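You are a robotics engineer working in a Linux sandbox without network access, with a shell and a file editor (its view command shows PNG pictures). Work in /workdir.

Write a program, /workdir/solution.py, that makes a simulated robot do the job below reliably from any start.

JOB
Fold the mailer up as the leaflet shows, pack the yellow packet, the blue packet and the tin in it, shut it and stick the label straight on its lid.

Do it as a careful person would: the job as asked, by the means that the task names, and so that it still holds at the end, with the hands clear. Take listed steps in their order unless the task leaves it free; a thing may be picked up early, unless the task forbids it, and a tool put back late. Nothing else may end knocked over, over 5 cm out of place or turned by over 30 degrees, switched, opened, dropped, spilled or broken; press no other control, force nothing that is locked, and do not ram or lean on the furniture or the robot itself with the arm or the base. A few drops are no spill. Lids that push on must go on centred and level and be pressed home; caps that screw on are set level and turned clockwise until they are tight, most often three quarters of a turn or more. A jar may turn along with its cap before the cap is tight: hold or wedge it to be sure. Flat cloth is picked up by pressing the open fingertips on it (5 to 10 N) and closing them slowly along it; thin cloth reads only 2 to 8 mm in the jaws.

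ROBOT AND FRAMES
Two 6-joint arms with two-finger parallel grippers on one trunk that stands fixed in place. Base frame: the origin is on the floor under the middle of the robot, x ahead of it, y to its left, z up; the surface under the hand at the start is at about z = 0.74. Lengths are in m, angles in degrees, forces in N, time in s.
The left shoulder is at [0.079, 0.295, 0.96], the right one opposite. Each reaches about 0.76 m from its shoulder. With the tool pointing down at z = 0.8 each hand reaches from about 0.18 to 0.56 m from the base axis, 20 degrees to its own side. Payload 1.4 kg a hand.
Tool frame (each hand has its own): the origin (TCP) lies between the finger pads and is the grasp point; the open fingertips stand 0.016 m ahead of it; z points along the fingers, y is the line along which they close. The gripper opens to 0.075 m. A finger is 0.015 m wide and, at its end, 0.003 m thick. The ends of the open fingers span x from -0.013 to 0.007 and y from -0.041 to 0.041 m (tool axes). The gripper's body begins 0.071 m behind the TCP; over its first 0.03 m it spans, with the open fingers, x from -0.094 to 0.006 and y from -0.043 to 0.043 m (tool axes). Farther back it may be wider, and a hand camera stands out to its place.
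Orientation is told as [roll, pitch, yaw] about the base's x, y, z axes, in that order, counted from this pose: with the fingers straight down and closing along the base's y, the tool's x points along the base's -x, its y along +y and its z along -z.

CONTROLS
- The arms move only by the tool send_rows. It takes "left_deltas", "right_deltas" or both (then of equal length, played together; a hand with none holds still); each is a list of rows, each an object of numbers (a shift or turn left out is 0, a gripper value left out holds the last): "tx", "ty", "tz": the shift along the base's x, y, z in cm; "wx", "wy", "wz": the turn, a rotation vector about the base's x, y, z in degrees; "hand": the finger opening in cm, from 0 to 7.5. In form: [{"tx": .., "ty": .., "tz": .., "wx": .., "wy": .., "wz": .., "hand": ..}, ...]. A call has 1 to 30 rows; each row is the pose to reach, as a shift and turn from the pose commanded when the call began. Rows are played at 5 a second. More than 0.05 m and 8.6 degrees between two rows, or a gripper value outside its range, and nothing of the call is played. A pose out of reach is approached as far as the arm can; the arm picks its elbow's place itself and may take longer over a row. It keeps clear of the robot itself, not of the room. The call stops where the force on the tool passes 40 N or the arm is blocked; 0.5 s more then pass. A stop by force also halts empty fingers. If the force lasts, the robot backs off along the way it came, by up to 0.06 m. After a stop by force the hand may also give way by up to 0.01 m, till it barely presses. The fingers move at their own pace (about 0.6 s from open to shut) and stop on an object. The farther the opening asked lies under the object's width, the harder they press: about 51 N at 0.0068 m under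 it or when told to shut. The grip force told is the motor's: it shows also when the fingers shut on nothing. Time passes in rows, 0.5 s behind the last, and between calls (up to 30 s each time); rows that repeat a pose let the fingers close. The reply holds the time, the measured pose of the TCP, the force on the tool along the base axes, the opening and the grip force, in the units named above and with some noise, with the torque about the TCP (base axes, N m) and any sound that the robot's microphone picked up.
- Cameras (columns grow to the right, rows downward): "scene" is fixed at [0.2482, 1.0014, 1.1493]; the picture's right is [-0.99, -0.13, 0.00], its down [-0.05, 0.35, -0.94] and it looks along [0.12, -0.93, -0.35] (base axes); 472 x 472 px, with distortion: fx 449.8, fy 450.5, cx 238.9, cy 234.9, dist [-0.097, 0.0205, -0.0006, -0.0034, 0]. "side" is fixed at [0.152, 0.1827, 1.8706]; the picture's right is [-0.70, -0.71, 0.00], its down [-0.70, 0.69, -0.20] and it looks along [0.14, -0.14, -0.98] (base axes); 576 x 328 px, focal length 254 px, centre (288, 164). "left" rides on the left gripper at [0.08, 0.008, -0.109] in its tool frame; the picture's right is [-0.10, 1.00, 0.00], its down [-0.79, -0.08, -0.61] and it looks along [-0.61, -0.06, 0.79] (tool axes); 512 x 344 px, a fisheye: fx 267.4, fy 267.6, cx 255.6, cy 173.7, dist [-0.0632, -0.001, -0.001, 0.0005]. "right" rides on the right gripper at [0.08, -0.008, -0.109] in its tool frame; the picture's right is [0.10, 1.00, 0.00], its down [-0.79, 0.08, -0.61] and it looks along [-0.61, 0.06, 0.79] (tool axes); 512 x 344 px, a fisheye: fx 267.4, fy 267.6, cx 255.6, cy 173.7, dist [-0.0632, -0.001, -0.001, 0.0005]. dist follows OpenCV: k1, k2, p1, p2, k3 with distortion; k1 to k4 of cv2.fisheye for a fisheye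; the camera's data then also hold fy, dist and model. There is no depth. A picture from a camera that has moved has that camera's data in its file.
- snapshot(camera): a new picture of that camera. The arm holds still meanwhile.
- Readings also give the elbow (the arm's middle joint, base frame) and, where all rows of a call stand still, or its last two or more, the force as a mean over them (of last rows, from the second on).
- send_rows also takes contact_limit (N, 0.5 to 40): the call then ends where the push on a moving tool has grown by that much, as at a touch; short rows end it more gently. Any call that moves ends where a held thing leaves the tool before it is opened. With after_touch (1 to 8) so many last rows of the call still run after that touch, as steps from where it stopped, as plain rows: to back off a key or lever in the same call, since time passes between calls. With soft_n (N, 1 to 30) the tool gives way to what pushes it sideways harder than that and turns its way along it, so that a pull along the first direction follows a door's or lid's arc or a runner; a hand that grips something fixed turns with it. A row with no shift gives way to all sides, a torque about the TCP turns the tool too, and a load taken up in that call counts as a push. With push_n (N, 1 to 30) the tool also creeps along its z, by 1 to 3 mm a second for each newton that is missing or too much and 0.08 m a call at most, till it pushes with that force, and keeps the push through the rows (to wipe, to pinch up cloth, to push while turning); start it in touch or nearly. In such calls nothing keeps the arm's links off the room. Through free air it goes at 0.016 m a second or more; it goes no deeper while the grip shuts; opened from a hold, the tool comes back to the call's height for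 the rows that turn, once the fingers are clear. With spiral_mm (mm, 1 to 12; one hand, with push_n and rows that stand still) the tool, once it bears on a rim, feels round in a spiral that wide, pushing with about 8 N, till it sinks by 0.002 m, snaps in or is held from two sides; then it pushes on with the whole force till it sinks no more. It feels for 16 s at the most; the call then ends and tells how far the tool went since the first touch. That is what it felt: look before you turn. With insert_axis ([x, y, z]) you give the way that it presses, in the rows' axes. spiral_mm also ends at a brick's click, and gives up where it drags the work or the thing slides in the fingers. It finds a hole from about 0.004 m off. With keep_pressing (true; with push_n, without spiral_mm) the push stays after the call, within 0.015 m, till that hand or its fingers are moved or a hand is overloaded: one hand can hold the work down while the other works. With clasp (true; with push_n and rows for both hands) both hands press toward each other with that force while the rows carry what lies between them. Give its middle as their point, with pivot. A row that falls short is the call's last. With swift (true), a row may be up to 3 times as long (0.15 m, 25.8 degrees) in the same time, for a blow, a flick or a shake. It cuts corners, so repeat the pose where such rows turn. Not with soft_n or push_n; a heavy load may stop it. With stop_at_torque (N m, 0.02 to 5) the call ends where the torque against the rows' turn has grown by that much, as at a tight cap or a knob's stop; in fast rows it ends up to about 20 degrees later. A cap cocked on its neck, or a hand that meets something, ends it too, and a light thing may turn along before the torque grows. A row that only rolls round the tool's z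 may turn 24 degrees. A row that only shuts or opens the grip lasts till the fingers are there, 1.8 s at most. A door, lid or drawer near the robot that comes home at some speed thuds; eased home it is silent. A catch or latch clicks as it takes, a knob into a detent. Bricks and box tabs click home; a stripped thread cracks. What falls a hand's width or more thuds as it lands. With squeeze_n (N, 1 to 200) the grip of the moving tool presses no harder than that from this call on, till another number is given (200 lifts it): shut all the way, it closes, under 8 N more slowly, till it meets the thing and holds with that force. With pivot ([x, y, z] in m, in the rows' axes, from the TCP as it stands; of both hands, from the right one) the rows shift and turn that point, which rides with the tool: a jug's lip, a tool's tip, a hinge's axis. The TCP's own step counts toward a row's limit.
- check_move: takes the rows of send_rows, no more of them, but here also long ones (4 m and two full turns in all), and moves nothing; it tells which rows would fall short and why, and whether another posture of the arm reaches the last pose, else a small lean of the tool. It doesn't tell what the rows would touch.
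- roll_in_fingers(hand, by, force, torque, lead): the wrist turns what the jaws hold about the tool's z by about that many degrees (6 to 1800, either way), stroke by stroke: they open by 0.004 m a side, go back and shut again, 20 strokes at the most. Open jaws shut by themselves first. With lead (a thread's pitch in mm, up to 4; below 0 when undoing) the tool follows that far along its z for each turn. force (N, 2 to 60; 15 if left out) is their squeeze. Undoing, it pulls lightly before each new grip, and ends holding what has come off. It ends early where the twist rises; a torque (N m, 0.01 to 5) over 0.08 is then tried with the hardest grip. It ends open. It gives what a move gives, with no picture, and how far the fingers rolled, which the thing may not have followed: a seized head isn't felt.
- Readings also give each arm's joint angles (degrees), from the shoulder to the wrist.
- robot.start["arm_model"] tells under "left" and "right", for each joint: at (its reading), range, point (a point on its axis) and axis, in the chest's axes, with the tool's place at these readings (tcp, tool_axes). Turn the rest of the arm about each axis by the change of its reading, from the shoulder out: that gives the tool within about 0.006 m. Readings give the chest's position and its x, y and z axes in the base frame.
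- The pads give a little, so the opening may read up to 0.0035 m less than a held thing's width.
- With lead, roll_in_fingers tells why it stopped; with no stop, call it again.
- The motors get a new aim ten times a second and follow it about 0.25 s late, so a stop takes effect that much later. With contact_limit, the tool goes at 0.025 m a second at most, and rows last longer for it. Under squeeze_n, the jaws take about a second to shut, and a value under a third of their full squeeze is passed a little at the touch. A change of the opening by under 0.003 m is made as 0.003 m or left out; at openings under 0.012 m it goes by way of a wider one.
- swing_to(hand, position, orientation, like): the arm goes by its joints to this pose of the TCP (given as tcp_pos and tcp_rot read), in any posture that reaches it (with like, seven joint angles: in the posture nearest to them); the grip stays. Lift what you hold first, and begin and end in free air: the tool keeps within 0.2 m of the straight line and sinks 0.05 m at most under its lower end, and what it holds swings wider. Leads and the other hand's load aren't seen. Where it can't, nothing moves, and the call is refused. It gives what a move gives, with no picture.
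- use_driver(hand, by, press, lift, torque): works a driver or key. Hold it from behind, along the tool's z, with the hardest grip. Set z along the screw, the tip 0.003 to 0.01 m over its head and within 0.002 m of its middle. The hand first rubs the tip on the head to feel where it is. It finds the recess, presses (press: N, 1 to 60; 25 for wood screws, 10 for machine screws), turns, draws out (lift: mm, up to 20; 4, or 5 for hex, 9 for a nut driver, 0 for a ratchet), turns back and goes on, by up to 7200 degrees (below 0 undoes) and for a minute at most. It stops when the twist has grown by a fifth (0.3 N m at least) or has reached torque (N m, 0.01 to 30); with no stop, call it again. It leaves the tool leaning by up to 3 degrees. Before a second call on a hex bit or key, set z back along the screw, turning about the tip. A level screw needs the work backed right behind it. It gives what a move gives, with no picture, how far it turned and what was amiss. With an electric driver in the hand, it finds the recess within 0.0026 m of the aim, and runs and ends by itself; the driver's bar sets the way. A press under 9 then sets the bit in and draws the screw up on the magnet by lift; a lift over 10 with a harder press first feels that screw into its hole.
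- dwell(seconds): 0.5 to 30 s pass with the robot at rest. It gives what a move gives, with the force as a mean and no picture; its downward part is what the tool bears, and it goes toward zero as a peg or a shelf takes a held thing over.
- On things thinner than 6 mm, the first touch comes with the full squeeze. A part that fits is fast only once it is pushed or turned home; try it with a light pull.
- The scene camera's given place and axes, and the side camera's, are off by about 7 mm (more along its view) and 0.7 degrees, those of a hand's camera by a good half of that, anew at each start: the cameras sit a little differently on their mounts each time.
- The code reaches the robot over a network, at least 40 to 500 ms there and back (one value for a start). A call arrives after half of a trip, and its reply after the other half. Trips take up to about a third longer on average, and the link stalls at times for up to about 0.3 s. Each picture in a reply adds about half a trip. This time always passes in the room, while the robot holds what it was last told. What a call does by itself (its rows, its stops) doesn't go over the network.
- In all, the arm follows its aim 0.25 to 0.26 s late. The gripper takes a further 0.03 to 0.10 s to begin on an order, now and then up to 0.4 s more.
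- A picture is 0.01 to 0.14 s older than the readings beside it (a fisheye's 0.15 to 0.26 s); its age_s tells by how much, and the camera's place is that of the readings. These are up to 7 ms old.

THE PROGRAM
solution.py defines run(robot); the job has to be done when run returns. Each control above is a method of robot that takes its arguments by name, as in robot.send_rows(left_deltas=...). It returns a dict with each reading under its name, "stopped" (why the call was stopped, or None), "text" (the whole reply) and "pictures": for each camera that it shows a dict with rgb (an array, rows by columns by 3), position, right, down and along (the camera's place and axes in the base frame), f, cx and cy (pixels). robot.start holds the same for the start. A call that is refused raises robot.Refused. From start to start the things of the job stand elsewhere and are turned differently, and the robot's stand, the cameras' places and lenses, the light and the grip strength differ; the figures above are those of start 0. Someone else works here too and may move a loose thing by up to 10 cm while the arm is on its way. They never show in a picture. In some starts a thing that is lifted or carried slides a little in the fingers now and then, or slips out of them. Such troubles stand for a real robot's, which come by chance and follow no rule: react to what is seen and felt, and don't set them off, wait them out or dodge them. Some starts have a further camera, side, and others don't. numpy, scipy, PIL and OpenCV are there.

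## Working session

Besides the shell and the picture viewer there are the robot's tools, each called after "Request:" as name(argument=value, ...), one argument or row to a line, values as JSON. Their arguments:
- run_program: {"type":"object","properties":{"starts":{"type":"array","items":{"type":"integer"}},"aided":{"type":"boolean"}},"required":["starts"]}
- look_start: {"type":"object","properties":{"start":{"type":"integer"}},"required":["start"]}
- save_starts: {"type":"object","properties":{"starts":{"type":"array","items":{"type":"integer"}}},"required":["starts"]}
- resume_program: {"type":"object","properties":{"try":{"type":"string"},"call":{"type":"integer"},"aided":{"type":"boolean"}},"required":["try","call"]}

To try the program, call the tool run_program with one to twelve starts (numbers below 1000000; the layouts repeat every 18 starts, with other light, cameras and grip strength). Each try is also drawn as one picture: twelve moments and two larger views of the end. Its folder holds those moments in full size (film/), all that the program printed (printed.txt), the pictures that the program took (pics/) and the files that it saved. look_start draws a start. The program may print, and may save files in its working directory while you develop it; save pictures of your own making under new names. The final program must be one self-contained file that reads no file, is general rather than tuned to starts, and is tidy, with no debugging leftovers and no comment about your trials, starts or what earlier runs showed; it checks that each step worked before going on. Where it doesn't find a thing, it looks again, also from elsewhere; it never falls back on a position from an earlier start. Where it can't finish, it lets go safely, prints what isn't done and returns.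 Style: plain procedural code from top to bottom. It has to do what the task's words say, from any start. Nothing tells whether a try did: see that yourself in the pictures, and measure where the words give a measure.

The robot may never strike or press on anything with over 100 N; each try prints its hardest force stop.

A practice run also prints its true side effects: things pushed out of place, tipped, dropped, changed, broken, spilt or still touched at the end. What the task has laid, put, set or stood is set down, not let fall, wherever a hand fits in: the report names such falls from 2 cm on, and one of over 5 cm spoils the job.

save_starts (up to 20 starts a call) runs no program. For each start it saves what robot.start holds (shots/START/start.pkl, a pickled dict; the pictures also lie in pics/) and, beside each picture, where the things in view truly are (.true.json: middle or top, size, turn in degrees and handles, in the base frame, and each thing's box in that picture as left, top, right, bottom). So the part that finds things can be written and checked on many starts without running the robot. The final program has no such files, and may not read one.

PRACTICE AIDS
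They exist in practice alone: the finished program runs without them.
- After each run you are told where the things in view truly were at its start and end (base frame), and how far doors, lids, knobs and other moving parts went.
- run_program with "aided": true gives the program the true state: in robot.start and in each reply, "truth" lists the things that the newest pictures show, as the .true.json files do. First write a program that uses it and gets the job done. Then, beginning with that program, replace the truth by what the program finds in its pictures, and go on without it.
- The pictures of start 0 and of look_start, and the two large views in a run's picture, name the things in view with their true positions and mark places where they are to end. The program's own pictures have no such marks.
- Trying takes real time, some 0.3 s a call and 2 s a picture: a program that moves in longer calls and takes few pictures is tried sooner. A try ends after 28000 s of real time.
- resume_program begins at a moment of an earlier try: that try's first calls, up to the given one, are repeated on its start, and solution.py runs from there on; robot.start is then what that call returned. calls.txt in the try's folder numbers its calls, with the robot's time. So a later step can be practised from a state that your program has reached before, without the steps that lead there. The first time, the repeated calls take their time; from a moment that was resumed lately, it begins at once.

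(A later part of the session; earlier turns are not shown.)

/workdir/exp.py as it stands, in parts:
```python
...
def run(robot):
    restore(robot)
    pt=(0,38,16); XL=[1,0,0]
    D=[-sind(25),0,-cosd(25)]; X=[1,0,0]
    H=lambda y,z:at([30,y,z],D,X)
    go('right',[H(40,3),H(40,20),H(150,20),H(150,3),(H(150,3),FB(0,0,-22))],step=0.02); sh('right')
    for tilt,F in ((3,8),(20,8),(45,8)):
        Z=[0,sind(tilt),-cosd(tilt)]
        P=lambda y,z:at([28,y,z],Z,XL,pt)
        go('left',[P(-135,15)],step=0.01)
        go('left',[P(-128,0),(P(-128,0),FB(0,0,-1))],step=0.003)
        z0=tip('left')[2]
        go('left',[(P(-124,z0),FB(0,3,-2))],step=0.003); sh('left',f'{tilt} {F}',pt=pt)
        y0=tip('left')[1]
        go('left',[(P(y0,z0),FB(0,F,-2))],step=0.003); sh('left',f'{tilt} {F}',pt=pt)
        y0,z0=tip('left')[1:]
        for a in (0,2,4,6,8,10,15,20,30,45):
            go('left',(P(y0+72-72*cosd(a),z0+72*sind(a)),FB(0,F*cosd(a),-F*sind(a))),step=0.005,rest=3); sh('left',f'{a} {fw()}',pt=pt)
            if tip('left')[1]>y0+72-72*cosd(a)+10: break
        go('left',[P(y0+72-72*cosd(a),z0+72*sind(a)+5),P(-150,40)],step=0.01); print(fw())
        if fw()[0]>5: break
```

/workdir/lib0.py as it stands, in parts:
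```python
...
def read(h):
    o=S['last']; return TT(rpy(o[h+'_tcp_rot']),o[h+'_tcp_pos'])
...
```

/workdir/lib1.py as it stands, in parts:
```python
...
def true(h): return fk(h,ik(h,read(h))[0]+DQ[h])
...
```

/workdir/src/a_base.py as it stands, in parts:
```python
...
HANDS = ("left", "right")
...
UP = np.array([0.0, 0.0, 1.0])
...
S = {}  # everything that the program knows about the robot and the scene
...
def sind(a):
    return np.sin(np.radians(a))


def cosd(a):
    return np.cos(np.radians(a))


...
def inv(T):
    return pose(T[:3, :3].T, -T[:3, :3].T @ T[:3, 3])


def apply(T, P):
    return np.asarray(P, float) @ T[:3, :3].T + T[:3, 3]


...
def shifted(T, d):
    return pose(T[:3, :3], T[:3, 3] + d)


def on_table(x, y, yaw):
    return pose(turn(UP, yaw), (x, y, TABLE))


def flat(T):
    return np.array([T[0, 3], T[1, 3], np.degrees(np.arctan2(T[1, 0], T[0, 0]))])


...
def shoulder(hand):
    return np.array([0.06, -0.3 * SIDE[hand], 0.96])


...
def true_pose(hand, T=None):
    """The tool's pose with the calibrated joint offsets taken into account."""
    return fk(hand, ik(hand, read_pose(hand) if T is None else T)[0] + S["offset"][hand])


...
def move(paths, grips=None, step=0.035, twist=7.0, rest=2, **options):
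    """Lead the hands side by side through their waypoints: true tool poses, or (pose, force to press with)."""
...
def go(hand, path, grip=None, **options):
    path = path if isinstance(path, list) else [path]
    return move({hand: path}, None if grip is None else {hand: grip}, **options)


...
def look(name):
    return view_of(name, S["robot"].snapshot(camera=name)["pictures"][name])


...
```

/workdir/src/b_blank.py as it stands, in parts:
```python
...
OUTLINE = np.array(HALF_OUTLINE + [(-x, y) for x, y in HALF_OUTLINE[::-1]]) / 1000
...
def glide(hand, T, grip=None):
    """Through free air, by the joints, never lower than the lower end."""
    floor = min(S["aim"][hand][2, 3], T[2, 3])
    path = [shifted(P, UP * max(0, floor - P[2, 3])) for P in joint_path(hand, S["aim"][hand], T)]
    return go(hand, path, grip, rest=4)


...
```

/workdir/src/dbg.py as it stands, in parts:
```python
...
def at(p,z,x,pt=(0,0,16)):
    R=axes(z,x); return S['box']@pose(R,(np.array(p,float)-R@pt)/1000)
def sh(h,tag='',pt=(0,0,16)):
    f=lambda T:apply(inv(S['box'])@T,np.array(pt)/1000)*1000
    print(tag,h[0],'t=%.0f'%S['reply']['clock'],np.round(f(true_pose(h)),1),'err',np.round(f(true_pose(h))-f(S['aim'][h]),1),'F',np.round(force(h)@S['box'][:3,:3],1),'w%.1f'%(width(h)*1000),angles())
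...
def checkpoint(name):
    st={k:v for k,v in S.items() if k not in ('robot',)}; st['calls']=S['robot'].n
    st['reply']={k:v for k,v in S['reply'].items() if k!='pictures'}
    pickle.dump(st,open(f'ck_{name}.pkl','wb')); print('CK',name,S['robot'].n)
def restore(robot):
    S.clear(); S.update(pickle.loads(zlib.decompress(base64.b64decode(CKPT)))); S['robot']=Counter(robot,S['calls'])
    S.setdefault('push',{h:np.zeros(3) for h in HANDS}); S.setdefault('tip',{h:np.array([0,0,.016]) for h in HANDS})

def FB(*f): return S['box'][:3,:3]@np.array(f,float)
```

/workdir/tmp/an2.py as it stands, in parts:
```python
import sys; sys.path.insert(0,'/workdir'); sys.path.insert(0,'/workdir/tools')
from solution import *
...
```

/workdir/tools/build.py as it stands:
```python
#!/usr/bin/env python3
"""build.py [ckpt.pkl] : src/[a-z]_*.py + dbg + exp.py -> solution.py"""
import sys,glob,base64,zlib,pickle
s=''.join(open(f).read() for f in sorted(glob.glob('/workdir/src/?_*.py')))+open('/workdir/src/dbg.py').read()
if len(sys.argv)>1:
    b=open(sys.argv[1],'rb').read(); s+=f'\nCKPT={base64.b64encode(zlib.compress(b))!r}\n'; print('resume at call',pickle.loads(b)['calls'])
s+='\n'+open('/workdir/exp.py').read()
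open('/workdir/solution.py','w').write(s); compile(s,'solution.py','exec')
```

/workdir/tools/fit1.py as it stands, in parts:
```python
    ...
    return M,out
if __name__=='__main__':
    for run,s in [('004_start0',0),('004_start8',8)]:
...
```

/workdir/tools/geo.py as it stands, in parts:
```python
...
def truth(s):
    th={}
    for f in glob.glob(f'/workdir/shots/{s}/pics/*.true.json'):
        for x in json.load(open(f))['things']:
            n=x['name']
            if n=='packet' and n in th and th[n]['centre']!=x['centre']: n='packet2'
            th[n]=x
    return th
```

Request:
resume_program(
  try="010_start15",
  call=47,
  aided=true,
)

```text
start 15: the program ran to its end; ended at 180 s after 19 calls; force stops 1, the hardest at 40 N; side effects: refill back is still touched; picture: runs/012_start15/film.png
truly, at the start (base frame, m): mailer middle [0.491, 0.023, 0.741], turned -130.0 degrees; packet middle [0.343, 0.178, 0.748], turned 168.0 degrees; mailer inside top [0.494, 0.021, 0.743], turned -130.0 degrees; packet middle [0.421, 0.365, 0.748], turned 127.0 degrees; tin middle [0.603, 0.302, 0.748], turned 10.0 degrees; label middle [0.566, -0.298, 0.815], turned -123.0 degrees; mailer front wall middle [0.422, 0.081, 0.741], turned to 0.0 degrees (shut 90.0, open 0.0); mailer left front ear middle [0.494, 0.166, 0.741], turned to -0.0 degrees (shut 90.0, open 0.0); mailer right front ear middle [0.351, -0.005, 0.741], turned to -0.0 degrees (shut 90.0, open 0.0); mailer right inner wall middle [0.359, -0.135, 0.741], turned to 0.0 degrees (shut 90.0, open 0.0); mailer right wall top middle [0.384, -0.105, 0.741], turned to 0.0 degrees (shut 90.0, open 0.0); mailer right outer wall middle [0.41, -0.075, 0.741], turned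 to -0.0 degrees (shut 90.0, open 0.0); mailer left outer wall middle [0.573, 0.121, 0.741], turned to -0.0 degrees (shut 90.0, open 0.0); mailer left wall top middle [0.598, 0.152, 0.741], turned to 0.0 degrees (shut 90.0, open 0.0); mailer left inner wall middle [0.623, 0.182, 0.741], turned to 0.0 degrees (shut 90.0, open 0.0); mailer right back ear middle [0.488, -0.119, 0.741], turned to 0.0 degrees (shut 90.0, open 0.0)
truly, at the end (base frame, m): mailer middle [0.529, -0.005, 0.742], turned -128.0 degrees; packet middle [0.343, 0.178, 0.748], turned 168.0 degrees; mailer inside top [0.532, -0.007, 0.743], turned -128.0 degrees; packet middle [0.421, 0.365, 0.748], turned 127.0 degrees; tin middle [0.603, 0.302, 0.748], turned 10.0 degrees; label middle [0.566, -0.298, 0.815], turned -123.0 degrees; mailer back wall middle [0.6, -0.061, 0.742], turned to 0.0 degrees (shut 90.0, open 0.0); mailer right back ear middle [0.53, -0.148, 0.742], turned to 0.0 degrees (shut 90.0, open 0.0); mailer lid middle [0.67, -0.116, 0.742], turned to -0.0 degrees (shut 90.0, open 0.0); mailer right lid wing middle [0.603, -0.2, 0.742], turned to 0.1 degrees (shut 90.0, open 0.0); mailer front wall middle [0.458, 0.051, 0.742], turned to -0.0 degrees (shut 90.0, open 0.0); mailer right outer wall middle [0.45, -0.105, 0.742], turned to -0.0 degrees (shut 90.0, open 0.0); mailer right front ear middle [0.39, -0.037, 0.742], turned to 0.0 degrees (shut 90.0, open 0.0); mailer left back ear middle [0.668, 0.027, 0.742], turned to 0.0 degrees (shut 90.0, open 0.0); mailer right wall top middle [0.425, -0.136, 0.742], turned to 0.0 degrees (shut 90.0, open 0.0); mailer left lid wing middle [0.735, -0.032, 0.742], turned to 0.0 degrees (shut 90.0, open 0.0)
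truly, parts that move: mailer front wall turns from 90 (shut) to 0 (open) degrees: 0 at the start, 0 to 0 on the way, -0 at the end; mailer left front ear turns from 90 (shut) to 0 (open) degrees: -0 at the start, -0 to -0 on the way, 0 at the end; mailer right front ear turns from 90 (shut) to 0 (open) degrees: -0 at the start, -0 to -0 on the way, 0 at the end; mailer right inner wall turns from 90 (shut) to 0 (open) degrees: 0 at the start, 0 to 0 on the way, 0 at the end; mailer right wall top turns from 90 (shut) to 0 (open) degrees: 0 at the start, 0 to 0 on the way, 0 at the end; mailer right outer wall turns from 90 (shut) to 0 (open) degrees: -0 at the start, -0 to -0 on the way, -0 at the end; mailer left outer wall turns from 90 (shut) to 0 (open) degrees: -0 at the start, -0 to -0 on the way, 0 at the end; mailer left wall top turns from 90 (shut) to 0 (open) degrees: 0 at the start, 0 to 0 on the way, 0 at the end
#DBG stop left stopped in row 15 (right hand): the force on the tool passed its limit at 40 N (the readings are from after the stop); the commanded pose is now the measured one []
#DBG stop right stopped in row 15 (right hand): the force on the tool passed its limit at 40 N (the readings are from after the stop); the commanded pose is now the measured one []
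 r t=133 [ 31.  151.2   6.3] err [0. 0. 0.] F [ 0.6 -0.4 -0.3] w0.0  | [0.491, 0.023, 0.742] -130.0 t0
3 8 l t=139 [  25.6 -107.9   -1. ] err [-2.4 16.1  0.6] F [ 0.2 -2.   1.3] w75.0  | [0.506, 0.013, 0.742] -130.0 t0
3 8 l t=141 [ 20.5 -38.5  12.8] err [-7.5 69.4 14.4] F [0.3 0.2 0.4] w75.0  | [0.529, -0.005, 0.742] -128.0 t0
0 [-0.0] l t=145 [23.6 28.7 32.3] err [-4.4 67.2 19.5] F [-0.5  0.2  0.2] w75.0  | [0.529, -0.005, 0.742] -128.0 t0
[-0.0]
20 8 l t=155 [  25.4 -106.6    3.7] err [-2.6 17.4  4.8] F [ 0.1 -0.5  0.2] w75.0  | [0.529, -0.005, 0.742] -128.0 t0
20 8 l t=158 [ 18.7 -43.9  26.8] err [-9.3 62.6 27.9] F [ 0.3 -1.6 -0. ] w75.0  | [0.529, -0.005, 0.742] -128.0 t0
0 [-0.0] l t=162 [22.  22.8 63.4] err [-6.  66.8 36.6] F [ 0.1 -1.8  0.1] w75.0  | [0.529, -0.005, 0.742] -128.0 t0
[-0.0]
45 8 l t=172 [  24.5 -114.5    4. ] err [-3.5  9.5  4.6] F [-0.2 -0.6  0.8] w75.0  | [0.529, -0.005, 0.742] -128.0 t0
45 8 l t=173 [ 15.5 -74.7  30.7] err [-12.5  39.8  31.3] F [ 0.1 -0.8 -0.4] w75.0  | [0.529, -0.005, 0.742] -128.0 t0
0 [-0.0] l t=177 [ 17.6 -24.8  78.9] err [-10.4  49.8  48.2] F [ 0.2 -1.3 -0.3] w75.0  | [0.529, -0.005, 0.742] -128.0 t0
[-0.0]
```

```bash
cd /workdir
sed -i "s/go('right',\[H(40,3),H(40,20),H(150,20),H(150,3),(H(150,3),FB(0,0,-22))\],step=0.02); sh('right')/go('right',[H(40,3),H(40,20),H(150,20),H(150,10)],step=0.02); go('right',[H(150,3),(H(150,3),FB(0,0,-22))],step=0.003); sh('right')/" exp.py
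python3 tools/build.py runs/010_start15/ck_b.pkl
```

```text
resume at call 47
```

Request:
resume_program(
  try="010_start15",
  call=47,
  aided=true,
)

```text
start 15: the program ran to its end; ended at 203 s after 39 calls; force stops 0; side effects: refill lid is still touched; picture: runs/013_start15/film.png
truly, at the start (base frame, m): mailer middle [0.491, 0.023, 0.741], turned -130.0 degrees; packet middle [0.343, 0.178, 0.748], turned 168.0 degrees; mailer inside top [0.494, 0.021, 0.743], turned -130.0 degrees; packet middle [0.421, 0.365, 0.748], turned 127.0 degrees; tin middle [0.603, 0.302, 0.748], turned 10.0 degrees; label middle [0.566, -0.298, 0.815], turned -123.0 degrees; mailer front wall middle [0.422, 0.081, 0.741], turned to 0.0 degrees (shut 90.0, open 0.0); mailer left front ear middle [0.494, 0.166, 0.741], turned to -0.0 degrees (shut 90.0, open 0.0); mailer right front ear middle [0.351, -0.005, 0.741], turned to -0.0 degrees (shut 90.0, open 0.0); mailer right inner wall middle [0.359, -0.135, 0.741], turned to 0.0 degrees (shut 90.0, open 0.0); mailer right wall top middle [0.384, -0.105, 0.741], turned to 0.0 degrees (shut 90.0, open 0.0); mailer right outer wall middle [0.41, -0.075, 0.741], turned to -0.0 degrees (shut 90.0, open 0.0); mailer left outer wall middle [0.573, 0.121, 0.741], turned to -0.0 degrees (shut 90.0, open 0.0); mailer left wall top middle [0.598, 0.152, 0.741], turned to 0.0 degrees (shut 90.0, open 0.0); mailer left inner wall middle [0.623, 0.182, 0.741], turned to 0.0 degrees (shut 90.0, open 0.0); mailer right back ear middle [0.488, -0.119, 0.741], turned to 0.0 degrees (shut 90.0, open 0.0)
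truly, at the end (base frame, m): mailer middle [0.493, 0.023, 0.742], turned -130.0 degrees; packet middle [0.343, 0.178, 0.748], turned 168.0 degrees; mailer inside top [0.496, 0.02, 0.743], turned -130.0 degrees; packet middle [0.421, 0.365, 0.748], turned 127.0 degrees; tin middle [0.603, 0.302, 0.748], turned 10.0 degrees; label middle [0.566, -0.298, 0.815], turned -123.0 degrees; mailer lid middle [0.63, -0.092, 0.741], turned to 0.5 degrees (shut 90.0, open 0.0); mailer back wall middle [0.562, -0.036, 0.742], turned to -0.7 degrees (shut 90.0, open 0.0); mailer right lid wing middle [0.562, -0.174, 0.742], turned to 0.3 degrees (shut 90.0, open 0.0); mailer front wall middle [0.424, 0.08, 0.742], turned to 0.1 degrees (shut 90.0, open 0.0); mailer right back ear middle [0.49, -0.12, 0.742], turned to 0.2 degrees (shut 90.0, open 0.0); mailer tuck flap middle [0.696, -0.147, 0.742], turned to 0.0 degrees (shut 90.0, open 0.0); mailer right front ear middle [0.353, -0.006, 0.742], turned to 0.0 degrees (shut 90.0, open 0.0); mailer left lid wing middle [0.698, -0.01, 0.742], turned to 0.1 degrees (shut 90.0, open 0.0); mailer left back ear middle [0.633, 0.051, 0.742], turned to 0.0 degrees (shut 90.0, open 0.0); mailer left front ear middle [0.496, 0.165, 0.742], turned to -0.0 degrees (shut 90.0, open 0.0)
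truly, parts that move: mailer front wall turns from 90 (shut) to 0 (open) degrees: 0 at the start, 0 to 2.1 on the way, 0.1 at the end; mailer left front ear turns from 90 (shut) to 0 (open) degrees: -0 at the start, -0.1 to -0 on the way, -0 at the end; mailer right front ear turns from 90 (shut) to 0 (open) degrees: -0 at the start, -0 to -0 on the way, 0 at the end; mailer right inner wall turns from 90 (shut) to 0 (open) degrees: 0 at the start, 0 to 0 on the way, 0 at the end; mailer right wall top turns from 90 (shut) to 0 (open) degrees: 0 at the start, 0 to 0 on the way, -0 at the end; mailer right outer wall turns from 90 (shut) to 0 (open) degrees: -0 at the start, -0 to -0 on the way, 0 at the end; mailer left outer wall turns from 90 (shut) to 0 (open) degrees: -0 at the start, -0 to -0 on the way, -0 at the end; mailer left wall top turns from 90 (shut) to 0 (open) degrees: 0 at the start, 0 to 0 on the way, 0 at the end
.023, 0.746] -130.0 t3
20 [0.2] l t=156 [  28.4 -122.3   14.9] err [ 0.4 -3.6 -8.6] F [-0.1 -6.7 -0.7] w75.0 lid=2 bw=2 | [0.492, 0.023, 0.748] -130.0 t4
30 [1.3] l t=158 [  28.5 -121.7   26.7] err [ 0.5 -8.2 -8.1] F [ 0.  -7.6  0.2] w75.0 fw=1 lid=3 bw=4 | [0.492, 0.023, 0.752] -130.0 t7
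45 [1.9] l t=160 [  28.4 -120.8   33.4] err [  0.4 -18.8 -16.3] F [ 0.5 -9.2  0.3] w75.0 fw=2 lid=4 bw=5 | [0.492, 0.023, 0.754] -130.0 t9
[0.4]
20 8 l t=169 [  28.3 -124.4   -1. ] err [ 0.3 -0.4  0.1] F [ 0.8 -5.2  2.8] w75.0 lid=1 bw=-1 | [0.492, 0.023, 0.742] -130.0 t0
20 8 l t=170 [  29.  -122.3   -0.4] err [1.  2.  0.7] F [-0.7 -8.2  1. ] w75.0 lid=1 bw=-1 | [0.492, 0.023, 0.742] -130.0 t0
0 [0.4] l t=172 [  29.  -121.9    0.9] err [1.  0.5 1.3] F [-0.2 -8.3  0.1] w75.0 lid=1 bw=-1 | [0.492, 0.023, 0.742] -130.0 t0
2 [0.4] l t=173 [  28.9 -121.8    1. ] err [ 0.9  0.5 -1.1] F [-0.7 -7.5 -1.1] w75.0 lid=1 bw=-1 | [0.492, 0.023, 0.742] -130.0 t0
4 [0.4] l t=175 [  29.1 -121.9    3.2] err [ 1.1  0.2 -1.4] F [-1.3 -6.9 -0.9] w75.0 lid=1 | [0.492, 0.023, 0.743] -130.0 t1
6 [0.4] l t=176 [  29.1 -121.9    3.7] err [ 1.1  0.  -3.4] F [-0.6 -7.6 -0.7] w75.0 lid=1 | [0.492, 0.023, 0.743] -130.0 t1
8 [0.4] l t=178 [  29.1 -121.8    6.3] err [ 1.1 -0.1 -3.3] F [-0.8 -6.6 -1.1] w75.0 lid=1 bw=1 | [0.492, 0.023, 0.744] -130.0 t2
10 [0.4] l t=179 [  28.9 -121.8    7.9] err [ 0.9 -0.6 -4.2] F [-0.2 -7.4 -1.1] w75.0 lid=1 bw=1 | [0.492, 0.023, 0.745] -130.0 t2
15 [0.4] l t=181 [  28.9 -121.8   12.7] err [ 0.9 -1.9 -5.5] F [ 0.3 -7.4 -1.1] w75.0 lid=2 bw=2 | [0.492, 0.023, 0.747] -130.0 t3
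20 [0.7] l t=183 [  28.7 -121.5   16.4] err [ 0.7 -3.5 -7.8] F [ 0.1 -6.9 -0.7] w75.0 fw=1 lid=2 bw=2 | [0.492, 0.023, 0.748] -130.0 t4
30 [1.3] l t=185 [  28.6 -121.1   24.3] err [  0.6  -8.4 -11.3] F [-0.  -5.8 -1. ] w75.0 fw=1 lid=3 bw=4 | [0.492, 0.023, 0.751] -130.0 t6
45 [2.1] l t=187 [  28.6 -120.    35.9] err [  0.6 -18.8 -14.6] F [ 0.3 -7.5  0.4] w75.0 fw=2 lid=4 bw=5 | [0.493, 0.022, 0.755] -130.0 t9
[0.5]
45 8 l t=196 [  28.6 -123.8   -0.8] err [0.6 0.2 0.2] F [ 0.4 -4.6  4.7] w75.0 bw=-1 | [0.492, 0.023, 0.742] -130.0 t0
45 8 l t=197 [  28.7 -121.9   -0.2] err [0.7 1.9 0.8] F [ -0.  -10.4   3.4] w75.0 bw=-1 | [0.492, 0.023, 0.742] -130.0 t0
0 [0.5] l t=199 [  30.  -121.1    0.2] err [2.  0.8 0.4] F [ 0.3 -9.7  0.6] w75.0 bw=-1 | [0.493, 0.023, 0.742] -130.0 t0
2 [0.1] l t=200 [ 18.2 -76.5  35.9] err [-9.8 45.3 33.5] F [-0.3 -0.9 -1.4] w75.0 bw=-1 | [0.493, 0.023, 0.742] -130.0 t0
[0.1]
```

```bash
cd /workdir
cat > exp.py <<'E'
def fw():
    return [x['now'] for x in S['truth'] if x['name']=='mailer front wall']
def tip(h): return apply(inv(S['box'])@true_pose(h),S['tip'][h])*1000
def run(robot):
    restore(robot)
    pt=(0,12.5,16); XL=[1,0,0]; S['tip']['left']=np.array(pt)/1000
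    D=[-sind(25),0,-cosd(25)]; X=[1,0,0]
    H=lambda y,z:at([30,y,z],D,X)
    go('right',[H(40,3),H(40,10),H(25,10),H(25,3),(H(25,3),FB(0,0,-22))],step=0.004); sh('right')
    for tilt,F in ((15,10),):
        Z=[0,sind(tilt),-cosd(tilt)]
        P=lambda y,z:at([28,y,z],Z,XL,pt)
        go('left',[P(-135,10)],0.025,step=0.01)
        go('left',[P(-128,0),(P(-128,0),FB(0,0,-1))],step=0.003)
        z0=tip('left')[2]
        go('left',[(P(-124,z0),FB(0,3,-2))],step=0.003); sh('left',f'{tilt} {F}',pt=pt)
        y0=tip('left')[1]
        go('left',[(P(y0,z0),FB(0,F,-2))],step=0.003); sh('left',f'{tilt} {F}',pt=pt)
        y0,z0=tip('left')[1:]
        for a in (0,4,8,12,16,20,30,45,60):
            go('left',(P(y0+72-72*cosd(a),z0+72*sind(a)),FB(0,F*cosd(a),-F*sind(a))),step=0.005,rest=3); sh('left',f'{a} {fw()}',pt=pt)
            if tip('left')[1]>y0+72-72*cosd(a)+10: break
        look('left')
        go('left',[P(y0+72-72*cosd(a),z0+72*sind(a)+5),P(-150,40)],step=0.01); print(fw())
        robot.dwell(seconds=10); print(fw())
        checkpoint('c')
E
python3 tools/build.py runs/010_start15/ck_b.pkl
```

```text
resume at call 47
```

Request:
resume_program(
  try="010_start15",
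  call=47,
  aided=true,
)

```text
start 15: the program ran to its end; ended at 159 s after 10 calls; force stops 1, the hardest at 40 N; side effects: refill is still touched; picture: runs/014_start15/film.png
truly, at the start (base frame, m): mailer middle [0.491, 0.023, 0.741], turned -130.0 degrees; packet middle [0.343, 0.178, 0.748], turned 168.0 degrees; mailer inside top [0.494, 0.021, 0.743], turned -130.0 degrees; packet middle [0.421, 0.365, 0.748], turned 127.0 degrees; tin middle [0.603, 0.302, 0.748], turned 10.0 degrees; label middle [0.566, -0.298, 0.815], turned -123.0 degrees; mailer front wall middle [0.422, 0.081, 0.741], turned to 0.0 degrees (shut 90.0, open 0.0); mailer left front ear middle [0.494, 0.166, 0.741], turned to -0.0 degrees (shut 90.0, open 0.0); mailer right front ear middle [0.351, -0.005, 0.741], turned to -0.0 degrees (shut 90.0, open 0.0); mailer right inner wall middle [0.359, -0.135, 0.741], turned to 0.0 degrees (shut 90.0, open 0.0); mailer right wall top middle [0.384, -0.105, 0.741], turned to 0.0 degrees (shut 90.0, open 0.0); mailer right outer wall middle [0.41, -0.075, 0.741], turned to -0.0 degrees (shut 90.0, open 0.0); mailer left outer wall middle [0.573, 0.121, 0.741], turned to -0.0 degrees (shut 90.0, open 0.0); mailer left wall top middle [0.598, 0.152, 0.741], turned to 0.0 degrees (shut 90.0, open 0.0); mailer left inner wall middle [0.623, 0.182, 0.741], turned to 0.0 degrees (shut 90.0, open 0.0); mailer right back ear middle [0.488, -0.119, 0.741], turned to 0.0 degrees (shut 90.0, open 0.0)
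truly, at the end (base frame, m): mailer middle [0.502, 0.015, 0.741], turned -130.0 degrees; packet middle [0.343, 0.178, 0.748], turned 168.0 degrees; mailer inside top [0.505, 0.013, 0.743], turned -130.0 degrees; packet middle [0.421, 0.365, 0.748], turned 127.0 degrees; tin middle [0.603, 0.302, 0.748], turned 10.0 degrees; label middle [0.566, -0.298, 0.815], turned -123.0 degrees; mailer back wall middle [0.571, -0.042, 0.741], turned to -0.0 degrees (shut 90.0, open 0.0); mailer front wall middle [0.432, 0.073, 0.742], turned to 0.7 degrees (shut 90.0, open 0.0); mailer right outer wall middle [0.42, -0.083, 0.742], turned to 0.0 degrees (shut 90.0, open 0.0); mailer right back ear middle [0.499, -0.127, 0.742], turned to 0.0 degrees (shut 90.0, open 0.0); mailer right front ear middle [0.362, -0.014, 0.742], turned to 0.0 degrees (shut 90.0, open 0.0); mailer right wall top middle [0.395, -0.114, 0.742], turned to -0.0 degrees (shut 90.0, open 0.0); mailer left front ear middle [0.504, 0.158, 0.742], turned to 0.0 degrees (shut 90.0, open 0.0); mailer left outer wall middle [0.583, 0.114, 0.742], turned to 0.1 degrees (shut 90.0, open 0.0); mailer left back ear middle [0.641, 0.045, 0.742], turned to 0.0 degrees (shut 90.0, open 0.0); mailer lid middle [0.64, -0.099, 0.742], turned to 0.0 degrees (shut 90.0, open 0.0)
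truly, parts that move: mailer front wall turns from 90 (shut) to 0 (open) degrees: 0 at the start, 0 to 0.7 on the way, 0.7 at the end; mailer left front ear turns from 90 (shut) to 0 (open) degrees: -0 at the start, -0 to -0 on the way, 0 at the end; mailer right front ear turns from 90 (shut) to 0 (open) degrees: -0 at the start, -0 to -0 on the way, 0 at the end; mailer right inner wall turns from 90 (shut) to 0 (open) degrees: 0 at the start, 0 to 0 on the way, 0 at the end; mailer right wall top turns from 90 (shut) to 0 (open) degrees: 0 at the start, 0 to 0 on the way, -0 at the end; mailer right outer wall turns from 90 (shut) to 0 (open) degrees: -0 at the start, -0 to 0.2 on the way, 0 at the end; mailer left outer wall turns from 90 (shut) to 0 (open) degrees: -0 at the start, -0 to 0.3 on the way, 0.1 at the end; mailer left wall top turns from 90 (shut) to 0 (open) degrees: 0 at the start, 0 to 0 on the way, 0 at the end
 r t=134 [38.8 22.7 -0.6] err [ 8.8 -2.3 -3.6] F [-0.1 -0.3 23.7] w0.0  | [0.491, 0.023, 0.741] -130.0 t0
15 10 l t=140 [  28.  -124.4   -1.2] err [ 0.  -0.4  0. ] F [-0.3 -5.9  2.7] w25.2  | [0.491, 0.023, 0.741] -130.0 t0
15 10 l t=142 [  28.6 -121.5   -0.3] err [0.6 2.8 1. ] F [ -0.1 -10.7   0.3] w25.5  | [0.492, 0.023, 0.741] -130.0 t0
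#DBG stop left stopped in row 2 (right hand): the force on the tool passed its limit at 40 N (the readings are from after the stop); the commanded pose is now the measured one []
#DBG stop right stopped in row 2 (right hand): the force on the tool passed its limit at 40 N (the readings are from after the stop); the commanded pose is now the measured one []
0 [0.7] l t=143 [  27.3 -126.2   -1.1] err [0. 0. 0.] F [ 0.4  0.2 -0.6] w24.9 fw=1 | [0.495, 0.021, 0.741] -130.0 t0
4 [0.7] l t=145 [ 18.  -35.1  48.8] err [-10.   86.3  44. ] F [-0.4  0.4 -0.4] w24.9 fw=1 | [0.502, 0.016, 0.742] -130.0 t0
[0.7]
[0.7]
CK c 56
```

```bash
cd /workdir
cat > exp.py <<'E'
def fw():
    return [x['now'] for x in S['truth'] if x['name']=='mailer front wall']
def tip(h): return apply(inv(S['box'])@true_pose(h),S['tip'][h])*1000
def run(robot):
    restore(robot)
    pt=(0,12.5,16); XL=[1,0,0]; S['tip']['left']=np.array(pt)/1000
    D=[-sind(20),0,-cosd(20)]; X=[1,0,0]
    H=lambda y,z:at([30,y,z],D,X)
    go('right',[H(40,3),H(40,10),H(30,10),H(30,3),(H(30,3),FB(0,0,-14))],step=0.004); sh('right')
    for tilt,F in ((10,10),):
        Z=[0,sind(tilt),-cosd(tilt)]
        P=lambda y,z:at([28,y,z],Z,XL,pt)
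        go('left',[P(-135,10)],0.025,step=0.01)
        go('left',[P(-128,0),(P(-128,0),FB(0,0,-1))],step=0.003)
        z0=tip('left')[2]
        go('left',[(P(-124,z0),FB(0,3,-2))],step=0.003); sh('left',f'{tilt} {F}',pt=pt)
        y0=tip('left')[1]
        move({'left':[(P(y0,z0),FB(0,F,-2))],'right':[(H(30,3),FB(0,-6,-14))]},step=0.003); sh('left',f'{tilt} {F}',pt=pt); sh('right')
        y0,z0=tip('left')[1:]
        for a in (0,4,8,12,16,20,30,45,60):
            ok=move({'left':[(P(y0+72-72*cosd(a),z0+72*sind(a)),FB(0,F*cosd(a),-F*sind(a)))],'right':[(H(30,3),FB(0,-6*cosd(a),-14))]},step=0.005,rest=3); sh('left',f'{a} {fw()}',pt=pt)
            if not ok or tip('left')[1]>y0+72-72*cosd(a)+10: break
        sh('right')
        look('left')
        move({'left':[P(y0+72-72*cosd(a),z0+72*sind(a)+5),P(-150,40)],'right':[(H(30,3),FB(0,0,-14))]},step=0.01); print(fw())
        robot.dwell(seconds=10); print(fw())
        checkpoint('c')
E
python3 tools/build.py runs/010_start15/ck_b.pkl
```

```text
resume at call 47
```

Request:
resume_program(
  try="010_start15",
  call=47,
  aided=true,
)

```text
start 15: the program ran to its end; ended at 167 s after 15 calls; force stops 0; side effects: refill is still touched; picture: runs/015_start15/film.png
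truly, at the start (base frame, m): mailer middle [0.491, 0.023, 0.741], turned -130.0 degrees; packet middle [0.343, 0.178, 0.748], turned 168.0 degrees; mailer inside top [0.494, 0.021, 0.743], turned -130.0 degrees; packet middle [0.421, 0.365, 0.748], turned 127.0 degrees; tin middle [0.603, 0.302, 0.748], turned 10.0 degrees; label middle [0.566, -0.298, 0.815], turned -123.0 degrees; mailer front wall middle [0.422, 0.081, 0.741], turned to 0.0 degrees (shut 90.0, open 0.0); mailer left front ear middle [0.494, 0.166, 0.741], turned to -0.0 degrees (shut 90.0, open 0.0); mailer right front ear middle [0.351, -0.005, 0.741], turned to -0.0 degrees (shut 90.0, open 0.0); mailer right inner wall middle [0.359, -0.135, 0.741], turned to 0.0 degrees (shut 90.0, open 0.0); mailer right wall top middle [0.384, -0.105, 0.741], turned to 0.0 degrees (shut 90.0, open 0.0); mailer right outer wall middle [0.41, -0.075, 0.741], turned to -0.0 degrees (shut 90.0, open 0.0); mailer left outer wall middle [0.573, 0.121, 0.741], turned to -0.0 degrees (shut 90.0, open 0.0); mailer left wall top middle [0.598, 0.152, 0.741], turned to 0.0 degrees (shut 90.0, open 0.0); mailer left inner wall middle [0.623, 0.182, 0.741], turned to 0.0 degrees (shut 90.0, open 0.0); mailer right back ear middle [0.488, -0.119, 0.741], turned to 0.0 degrees (shut 90.0, open 0.0)
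truly, at the end (base frame, m): mailer middle [0.492, 0.023, 0.741], turned -130.0 degrees; packet middle [0.343, 0.178, 0.748], turned 168.0 degrees; mailer inside top [0.495, 0.021, 0.743], turned -130.0 degrees; packet middle [0.421, 0.365, 0.748], turned 127.0 degrees; tin middle [0.603, 0.302, 0.748], turned 10.0 degrees; label middle [0.566, -0.298, 0.815], turned -123.0 degrees; mailer back wall middle [0.561, -0.035, 0.741], turned to 0.0 degrees (shut 90.0, open 0.0); mailer front wall middle [0.423, 0.081, 0.742], turned to 0.0 degrees (shut 90.0, open 0.0); mailer right back ear middle [0.488, -0.12, 0.742], turned to 0.0 degrees (shut 90.0, open 0.0); mailer right outer wall middle [0.41, -0.075, 0.742], turned to 0.0 degrees (shut 90.0, open 0.0); mailer right front ear middle [0.352, -0.005, 0.742], turned to 0.0 degrees (shut 90.0, open 0.0); mailer right wall top middle [0.384, -0.105, 0.742], turned to -0.0 degrees (shut 90.0, open 0.0); mailer lid middle [0.629, -0.092, 0.742], turned to -0.0 degrees (shut 90.0, open 0.0); mailer left back ear middle [0.632, 0.051, 0.742], turned to 0.0 degrees (shut 90.0, open 0.0); mailer left front ear middle [0.495, 0.166, 0.742], turned to 0.0 degrees (shut 90.0, open 0.0); mailer right lid wing middle [0.56, -0.173, 0.741], turned to 0.0 degrees (shut 90.0, open 0.0)
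truly, parts that move: mailer front wall turns from 90 (shut) to 0 (open) degrees: 0 at the start, 0 to 10.3 on the way, 0 at the end; mailer left front ear turns from 90 (shut) to 0 (open) degrees: -0 at the start, -0 to -0 on the way, 0 at the end; mailer right front ear turns from 90 (shut) to 0 (open) degrees: -0 at the start, -0 to -0 on the way, 0 at the end; mailer right inner wall turns from 90 (shut) to 0 (open) degrees: 0 at the start, 0 to 0 on the way, 0 at the end; mailer right wall top turns from 90 (shut) to 0 (open) degrees: 0 at the start, 0 to 0 on the way, -0 at the end; mailer right outer wall turns from 90 (shut) to 0 (open) degrees: -0 at the start, -0 to -0 on the way, 0 at the end; mailer left outer wall turns from 90 (shut) to 0 (open) degrees: -0 at the start, -0 to -0 on the way, 0 at the end; mailer left wall top turns from 90 (shut) to 0 (open) degrees: 0 at the start, 0 to 0 on the way, 0 at the end
 r t=134 [31.9 28.4  2.6] err [ 1.9 -1.6 -0.4] F [-0.1  0.5 15.7] w0.0  | [0.491, 0.023, 0.741] -130.0 t0
10 10 l t=139 [  28.6 -124.5   -1.3] err [ 0.6 -0.5  0.3] F [ 0.2 -5.2  2.9] w25.2  | [0.491, 0.023, 0.741] -130.0 t0
10 10 l t=141 [  29.1 -121.6   -0.8] err [1.1 2.9 0.8] F [  0.6 -11.3   0.8] w25.8  | [0.491, 0.023, 0.741] -130.0 t0
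 r t=141 [32.7 24.6  2.5] err [ 2.7 -5.4 -0.5] F [ 0.4  6.  15.6] w0.0  | [0.491, 0.023, 0.741] -130.0 t0
0 [0.7] l t=142 [  29.3 -121.2    0.4] err [1.3 0.4 1.2] F [  0.1 -10.6  -0.1] w25.8 fw=1 | [0.491, 0.023, 0.741] -130.0 t0
4 [1.4] l t=144 [  29.  -121.3    1.5] err [ 1.   0.1 -2.7] F [-0.2 -9.8 -1.3] w25.8 fw=1 | [0.491, 0.023, 0.741] -130.0 t0
8 [3.6] l t=146 [  29.1 -121.2    4.3] err [ 1.1 -0.3 -4.9] F [-0.  -9.3 -0.8] w25.8 fw=4 | [0.491, 0.023, 0.741] -130.0 t0
12 [5.4] l t=148 [  28.7 -121.2    6.8] err [ 0.7 -1.2 -7.3] F [-0.4 -9.  -1.3] w25.8 fw=5 | [0.491, 0.023, 0.741] -130.0 t0
16 [7.5] l t=149 [  28.8 -120.7    9.3] err [ 0.8 -1.9 -9.7] F [-0.  -9.2 -1.9] w25.8 fw=8 | [0.492, 0.023, 0.741] -130.0 t0
20 [10.3] l t=151 [  28.6 -120.6   12.9] err [  0.6  -3.3 -10.9] F [-0.2 -7.6 -2. ] w25.5 fw=10 | [0.492, 0.023, 0.741] -130.0 t0
30 [0.0] l t=153 [ 14.9 -55.5  46.3] err [-13.1  56.5  11.1] F [-0.6 -0.1 -1.3] w24.9  | [0.492, 0.023, 0.741] -130.0 t0
 r t=153 [32.4 25.2  2.5] err [ 2.4 -4.8 -0.5] F [ 0.4  4.2 16.1] w0.0  | [0.492, 0.023, 0.741] -130.0 t0
[0.0]
[0.0]
CK c 61
```

```bash
cd /workdir
cat >> src/dbg.py <<'E'
def tip(h): return apply(inv(S['box'])@true_pose(h),S['tip'][h])*1000
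def tbox():
    m=[x for x in S['truth'] if x['name']=='mailer']
    return on_table(*m[0]['centre'][:2],m[0]['yaw']) if m else None
def sync():
    if 'tcorr' not in S: S['tcorr']=S['box']@inv(tbox())
    if tbox() is not None: S['box']=S['tcorr']@tbox()
def ang(n): return [x['now'] for x in S['truth'] if x['name']=='mailer '+n]
E
cat > exp.py <<'E'
def run(robot):
    restore(robot); robot=S['robot']
    robot.dwell(seconds=0.5); sync(); print(flat(S['box']),flat(tbox()))
    D=[-sind(15),0,-cosd(15)]; X=[1,0,0]
    H=lambda x,z:at([x,0,z],D,X,(-6,0,16))
    glide('right',H(0,60)); go('right',H(0,10),step=0.02); go('right',[H(0,3),(H(0,3),FB(0,0,-7))],step=0.003); sh('right')
    G=inv(S['box'])@S['aim']['right']
    B0=flat(S['box'])
    for d in ((0,0,10),(0,0,20),(0,0,40),(-0.05,0,40),(-0.16,-0.02,40)):
        go('right',(on_table(*(B0+d))@G,FB(0,0,-7)),step=0.01,twist=3); sync(); sh('right',str(d))
    go('right',[S['aim']['right'],shifted(S['aim']['right'],UP*0.05)])
    checkpoint('d'); look('scene')
E
python3 tools/build.py runs/006_start15/ck_cal.pkl
```

```text
resume at call 42
```

Request:
resume_program(
  try="006_start15",
  call=42,
  aided=true,
)

```text
start 15: the program ran to its end; ended at 141 s after 11 calls; force stops 0; side effects: none; picture: runs/016_start15/film.png
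truly, at the start (base frame, m): mailer middle [0.491, 0.023, 0.741], turned -130.0 degrees; packet middle [0.343, 0.178, 0.748], turned 168.0 degrees; mailer inside top [0.494, 0.021, 0.743], turned -130.0 degrees; packet middle [0.421, 0.365, 0.748], turned 127.0 degrees; tin middle [0.603, 0.302, 0.748], turned 10.0 degrees; label middle [0.566, -0.298, 0.815], turned -123.0 degrees; mailer front wall middle [0.422, 0.081, 0.741], turned to 0.0 degrees (shut 90.0, open 0.0); mailer left front ear middle [0.494, 0.166, 0.741], turned to -0.0 degrees (shut 90.0, open 0.0); mailer right front ear middle [0.351, -0.005, 0.741], turned to -0.0 degrees (shut 90.0, open 0.0); mailer right inner wall middle [0.359, -0.135, 0.741], turned to 0.0 degrees (shut 90.0, open 0.0); mailer right wall top middle [0.384, -0.105, 0.741], turned to 0.0 degrees (shut 90.0, open 0.0); mailer right outer wall middle [0.41, -0.075, 0.741], turned to -0.0 degrees (shut 90.0, open 0.0); mailer left outer wall middle [0.573, 0.121, 0.741], turned to -0.0 degrees (shut 90.0, open 0.0); mailer left wall top middle [0.598, 0.152, 0.741], turned to 0.0 degrees (shut 90.0, open 0.0); mailer left inner wall middle [0.623, 0.182, 0.741], turned to 0.0 degrees (shut 90.0, open 0.0); mailer right back ear middle [0.488, -0.119, 0.741], turned to 0.0 degrees (shut 90.0, open 0.0)
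truly, at the end (base frame, m): mailer middle [0.404, 0.024, 0.742], turned -131.0 degrees; packet middle [0.305, 0.199, 0.748], turned 161.0 degrees; mailer inside top [0.407, 0.022, 0.743], turned -131.0 degrees; packet middle [0.421, 0.365, 0.748], turned 127.0 degrees; tin middle [0.603, 0.302, 0.748], turned 10.0 degrees; label middle [0.566, -0.298, 0.815], turned -123.0 degrees; mailer right outer wall middle [0.319, -0.072, 0.742], turned to 0.0 degrees (shut 90.0, open 0.0); mailer right front ear middle [0.263, -0.001, 0.742], turned to 0.0 degrees (shut 90.0, open 0.0); mailer front wall middle [0.336, 0.084, 0.742], turned to 0.1 degrees (shut 90.0, open 0.0); mailer right wall top middle [0.293, -0.102, 0.742], turned to 0.0 degrees (shut 90.0, open 0.0); mailer right back ear middle [0.397, -0.118, 0.742], turned to 0.0 degrees (shut 90.0, open 0.0); mailer back wall middle [0.472, -0.036, 0.742], turned to -0.0 degrees (shut 90.0, open 0.0); mailer right inner wall middle [0.267, -0.131, 0.742], turned to 0.0 degrees (shut 90.0, open 0.0); mailer left front ear middle [0.41, 0.167, 0.742], turned to 0.2 degrees (shut 90.0, open 0.0); mailer left outer wall middle [0.488, 0.12, 0.742], turned to -0.0 degrees (shut 90.0, open 0.0); mailer right lid wing middle [0.468, -0.174, 0.742], turned to 0.0 degrees (shut 90.0, open 0.0)
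truly, parts that move: mailer front wall turns from 90 (shut) to 0 (open) degrees: 0 at the start, 0 to 0.1 on the way, 0.1 at the end; mailer left front ear turns from 90 (shut) to 0 (open) degrees: -0 at the start, -0 to 0.2 on the way, 0.2 at the end; mailer right front ear turns from 90 (shut) to 0 (open) degrees: -0 at the start, -0 to -0 on the way, 0 at the end; mailer right inner wall turns from 90 (shut) to 0 (open) degrees: 0 at the start, 0 to 0 on the way, 0 at the end; mailer right wall top turns from 90 (shut) to 0 (open) degrees: 0 at the start, 0 to 0 on the way, 0 at the end; mailer right outer wall turns from 90 (shut) to 0 (open) degrees: -0 at the start, -0 to -0 on the way, 0 at the end; mailer left outer wall turns from 90 (shut) to 0 (open) degrees: -0 at the start, -0 to -0 on the way, -0 at the end; mailer left wall top turns from 90 (shut) to 0 (open) degrees: 0 at the start, 0 to 0 on the way, -0 at the end
[   0.5018    0.0223 -130.0258] [   0.491    0.023 -130.   ]
 r t=127 [ 6.6 -1.7  4. ] err [ 0.8 -1.7  2.6] F [0.8 0.2 8.7] w75.0  | [0.491, 0.023, 0.741] -130.0 t0
(0, 0, 10) r t=128 [ 7.1 -0.9  4.2] err [ 1.4 -1.9  2.7] F [ 1.5 -1.2  7.6] w75.0  | [0.491, 0.023, 0.741] -130.0 t0
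(0, 0, 20) r t=130 [11.5 -0.   4. ] err [ 6.  -2.   2.5] F [ 0.3 -1.1  8.3] w75.0  | [0.491, 0.023, 0.741] -130.0 t0
(0, 0, 40) r t=133 [22.6  4.3  4.8] err [18.2  0.5  3.4] F [ 4.5 -1.5  9.5] w74.8  | [0.491, 0.023, 0.741] -130.0 t0
(-0.05, 0, 40) r t=135 [25.4 -4.5  7.4] err [-8.5 20.6  6. ] F [-4.1  3.3  6.5] w74.8  | [0.482, 0.027, 0.741] -130.0 t0
(-0.16, -0.02, 40) r t=139 [ 49.6 -27.8   8.4] err [-21.9  12.1   6.9] F [-3.2  1.7  6. ] w74.8  | [0.408, 0.025, 0.741] -131.0 t0
CK d 52
```

```bash
cd /workdir
cat tools/geo.py | head -60; cat > tools/layouts.py <<'E'
import sys; sys.path.insert(0,'/workdir/tools')
import numpy as np, cv2, json, glob
exec(open('/workdir/src/a_base.py').read()+open('/workdir/src/b_blank.py').read())
EDGE={**{s:.2 for s in (0,4,5,7,10,16)},**{s:.25 for s in (1,2,6,8,12,13,15)},**{s:.3 for s in (9,11,17)},3:.35,14:.35}
def things(s):
    out=[]
    for f in glob.glob(f'/workdir/shots/{s}/pics/*.true.json'):
        for t in json.load(open(f))['things']:
            if t['name'] in('mailer','packet','tin','label') and not any(o['centre']==t['centre'] for o in out): out.append(t)
    return out
if __name__=='__main__':
  ims=[]
  for s in range(18):
    im=np.full((260,340,3),255,np.uint8); k=260
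    px=lambda P:np.round(np.c_[170-np.array(P)[:,1]*k,245-np.array(P)[:,0]*k]).astype(np.int32)
    cv2.line(im,*map(tuple,px([(EDGE[s],-1),(EDGE[s],1)]).tolist()),(0,0,0))
    for h in HANDS: cv2.circle(im,tuple(px([shoulder(h)])[0].tolist()),int(.5*k),(200,200,200)); cv2.circle(im,tuple(px([shoulder(h)])[0].tolist()),3,(0,0,0))
    for t in things(s):
        T=on_table(*t['centre'][:2],t['yaw'])
        if t['name']=='mailer': P=np.c_[OUTLINE,0*OUTLINE[:,0]]; c=(180,150,250)
        else: P=np.array([[1,1,0],[-1,1,0],[-1,-1,0],[1,-1,0]])*np.array(t['size'])/2; c={'packet':(0,180,220),'tin':(40,80,150),'label':(0,0,0)}[t['name']]
        cv2.fillPoly(im,[px(apply(T,P))],c)
    cv2.putText(im,str(s),(5,20),0,.6,(0,0,0)); cv2.rectangle(im,(0,0),(339,259),(0,0,0)); ims.append(im)
  ims+= [ims[0]*0]*2
  cv2.imwrite('/workdir/tmp/a.png',np.vstack([np.hstack(ims[i:i+5]) for i in range(0,20,5)]))
E
python3 tools/layouts.py
```

```text
import numpy as np, cv2, json, pickle, glob
from scipy.spatial.transform import Rotation as Rot
def load_pic(path):
    c=json.load(open(path[:-4]+'.json')); c={k:(np.array(v) if isinstance(v,list) else v) for k,v in c.items()}
    c['rgb']=cv2.imread(path)[:,:,::-1].copy(); return c
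def cam_pose(c):
    R=np.stack([c['right'],c['down'],c['along']],1); U,_,V=np.linalg.svd(R); return U@V,np.array(c['position'],float)
def proj_cam(c,P):
    x,y,z=P[...,0],P[...,1],P[...,2]; fx=c['f']; fy=c.get('fy',fx); m=c.get('model')
    if m=='fisheye':
        r=np.hypot(x,y)+1e-12; t=np.arctan2(r,z); k=c['dist']; t2=t*t
        s=t*(1+t2*(k[0]+t2*(k[1]+t2*(k[2]+t2*k[3]))))/r; u,v=x*s,y*s
    else:
        z=np.maximum(z,1e-6); u,v=x/z,y/z
        if m=='radial':
            k1,k2,p1,p2,k3=c['dist']; r2=u*u+v*v; s=1+r2*(k1+r2*(k2+r2*k3))
            u,v=u*s+2*p1*u*v+p2*(r2+2*u*u),v*s+p1*(r2+2*v*v)+2*p2*u*v
    return np.stack([fx*u+c['cx'],fy*v+c['cy']],-1)
def project(c,P,pose=None):
    R,p=pose if pose is not None else cam_pose(c)
    return proj_cam(c,(np.asarray(P)-p)@R)
def Rz(d): return Rot.from_euler('z',d,degrees=True).as_matrix()
def truth(s):
    th={}
    for f in glob.glob(f'/workdir/shots/{s}/pics/*.true.json'):
        for x in json.load(open(f))['things']:
            n=x['name']
            if n=='packet' and n in th and th[n]['centre']!=x['centre']: n='packet2'
            th[n]=x
    return th
```

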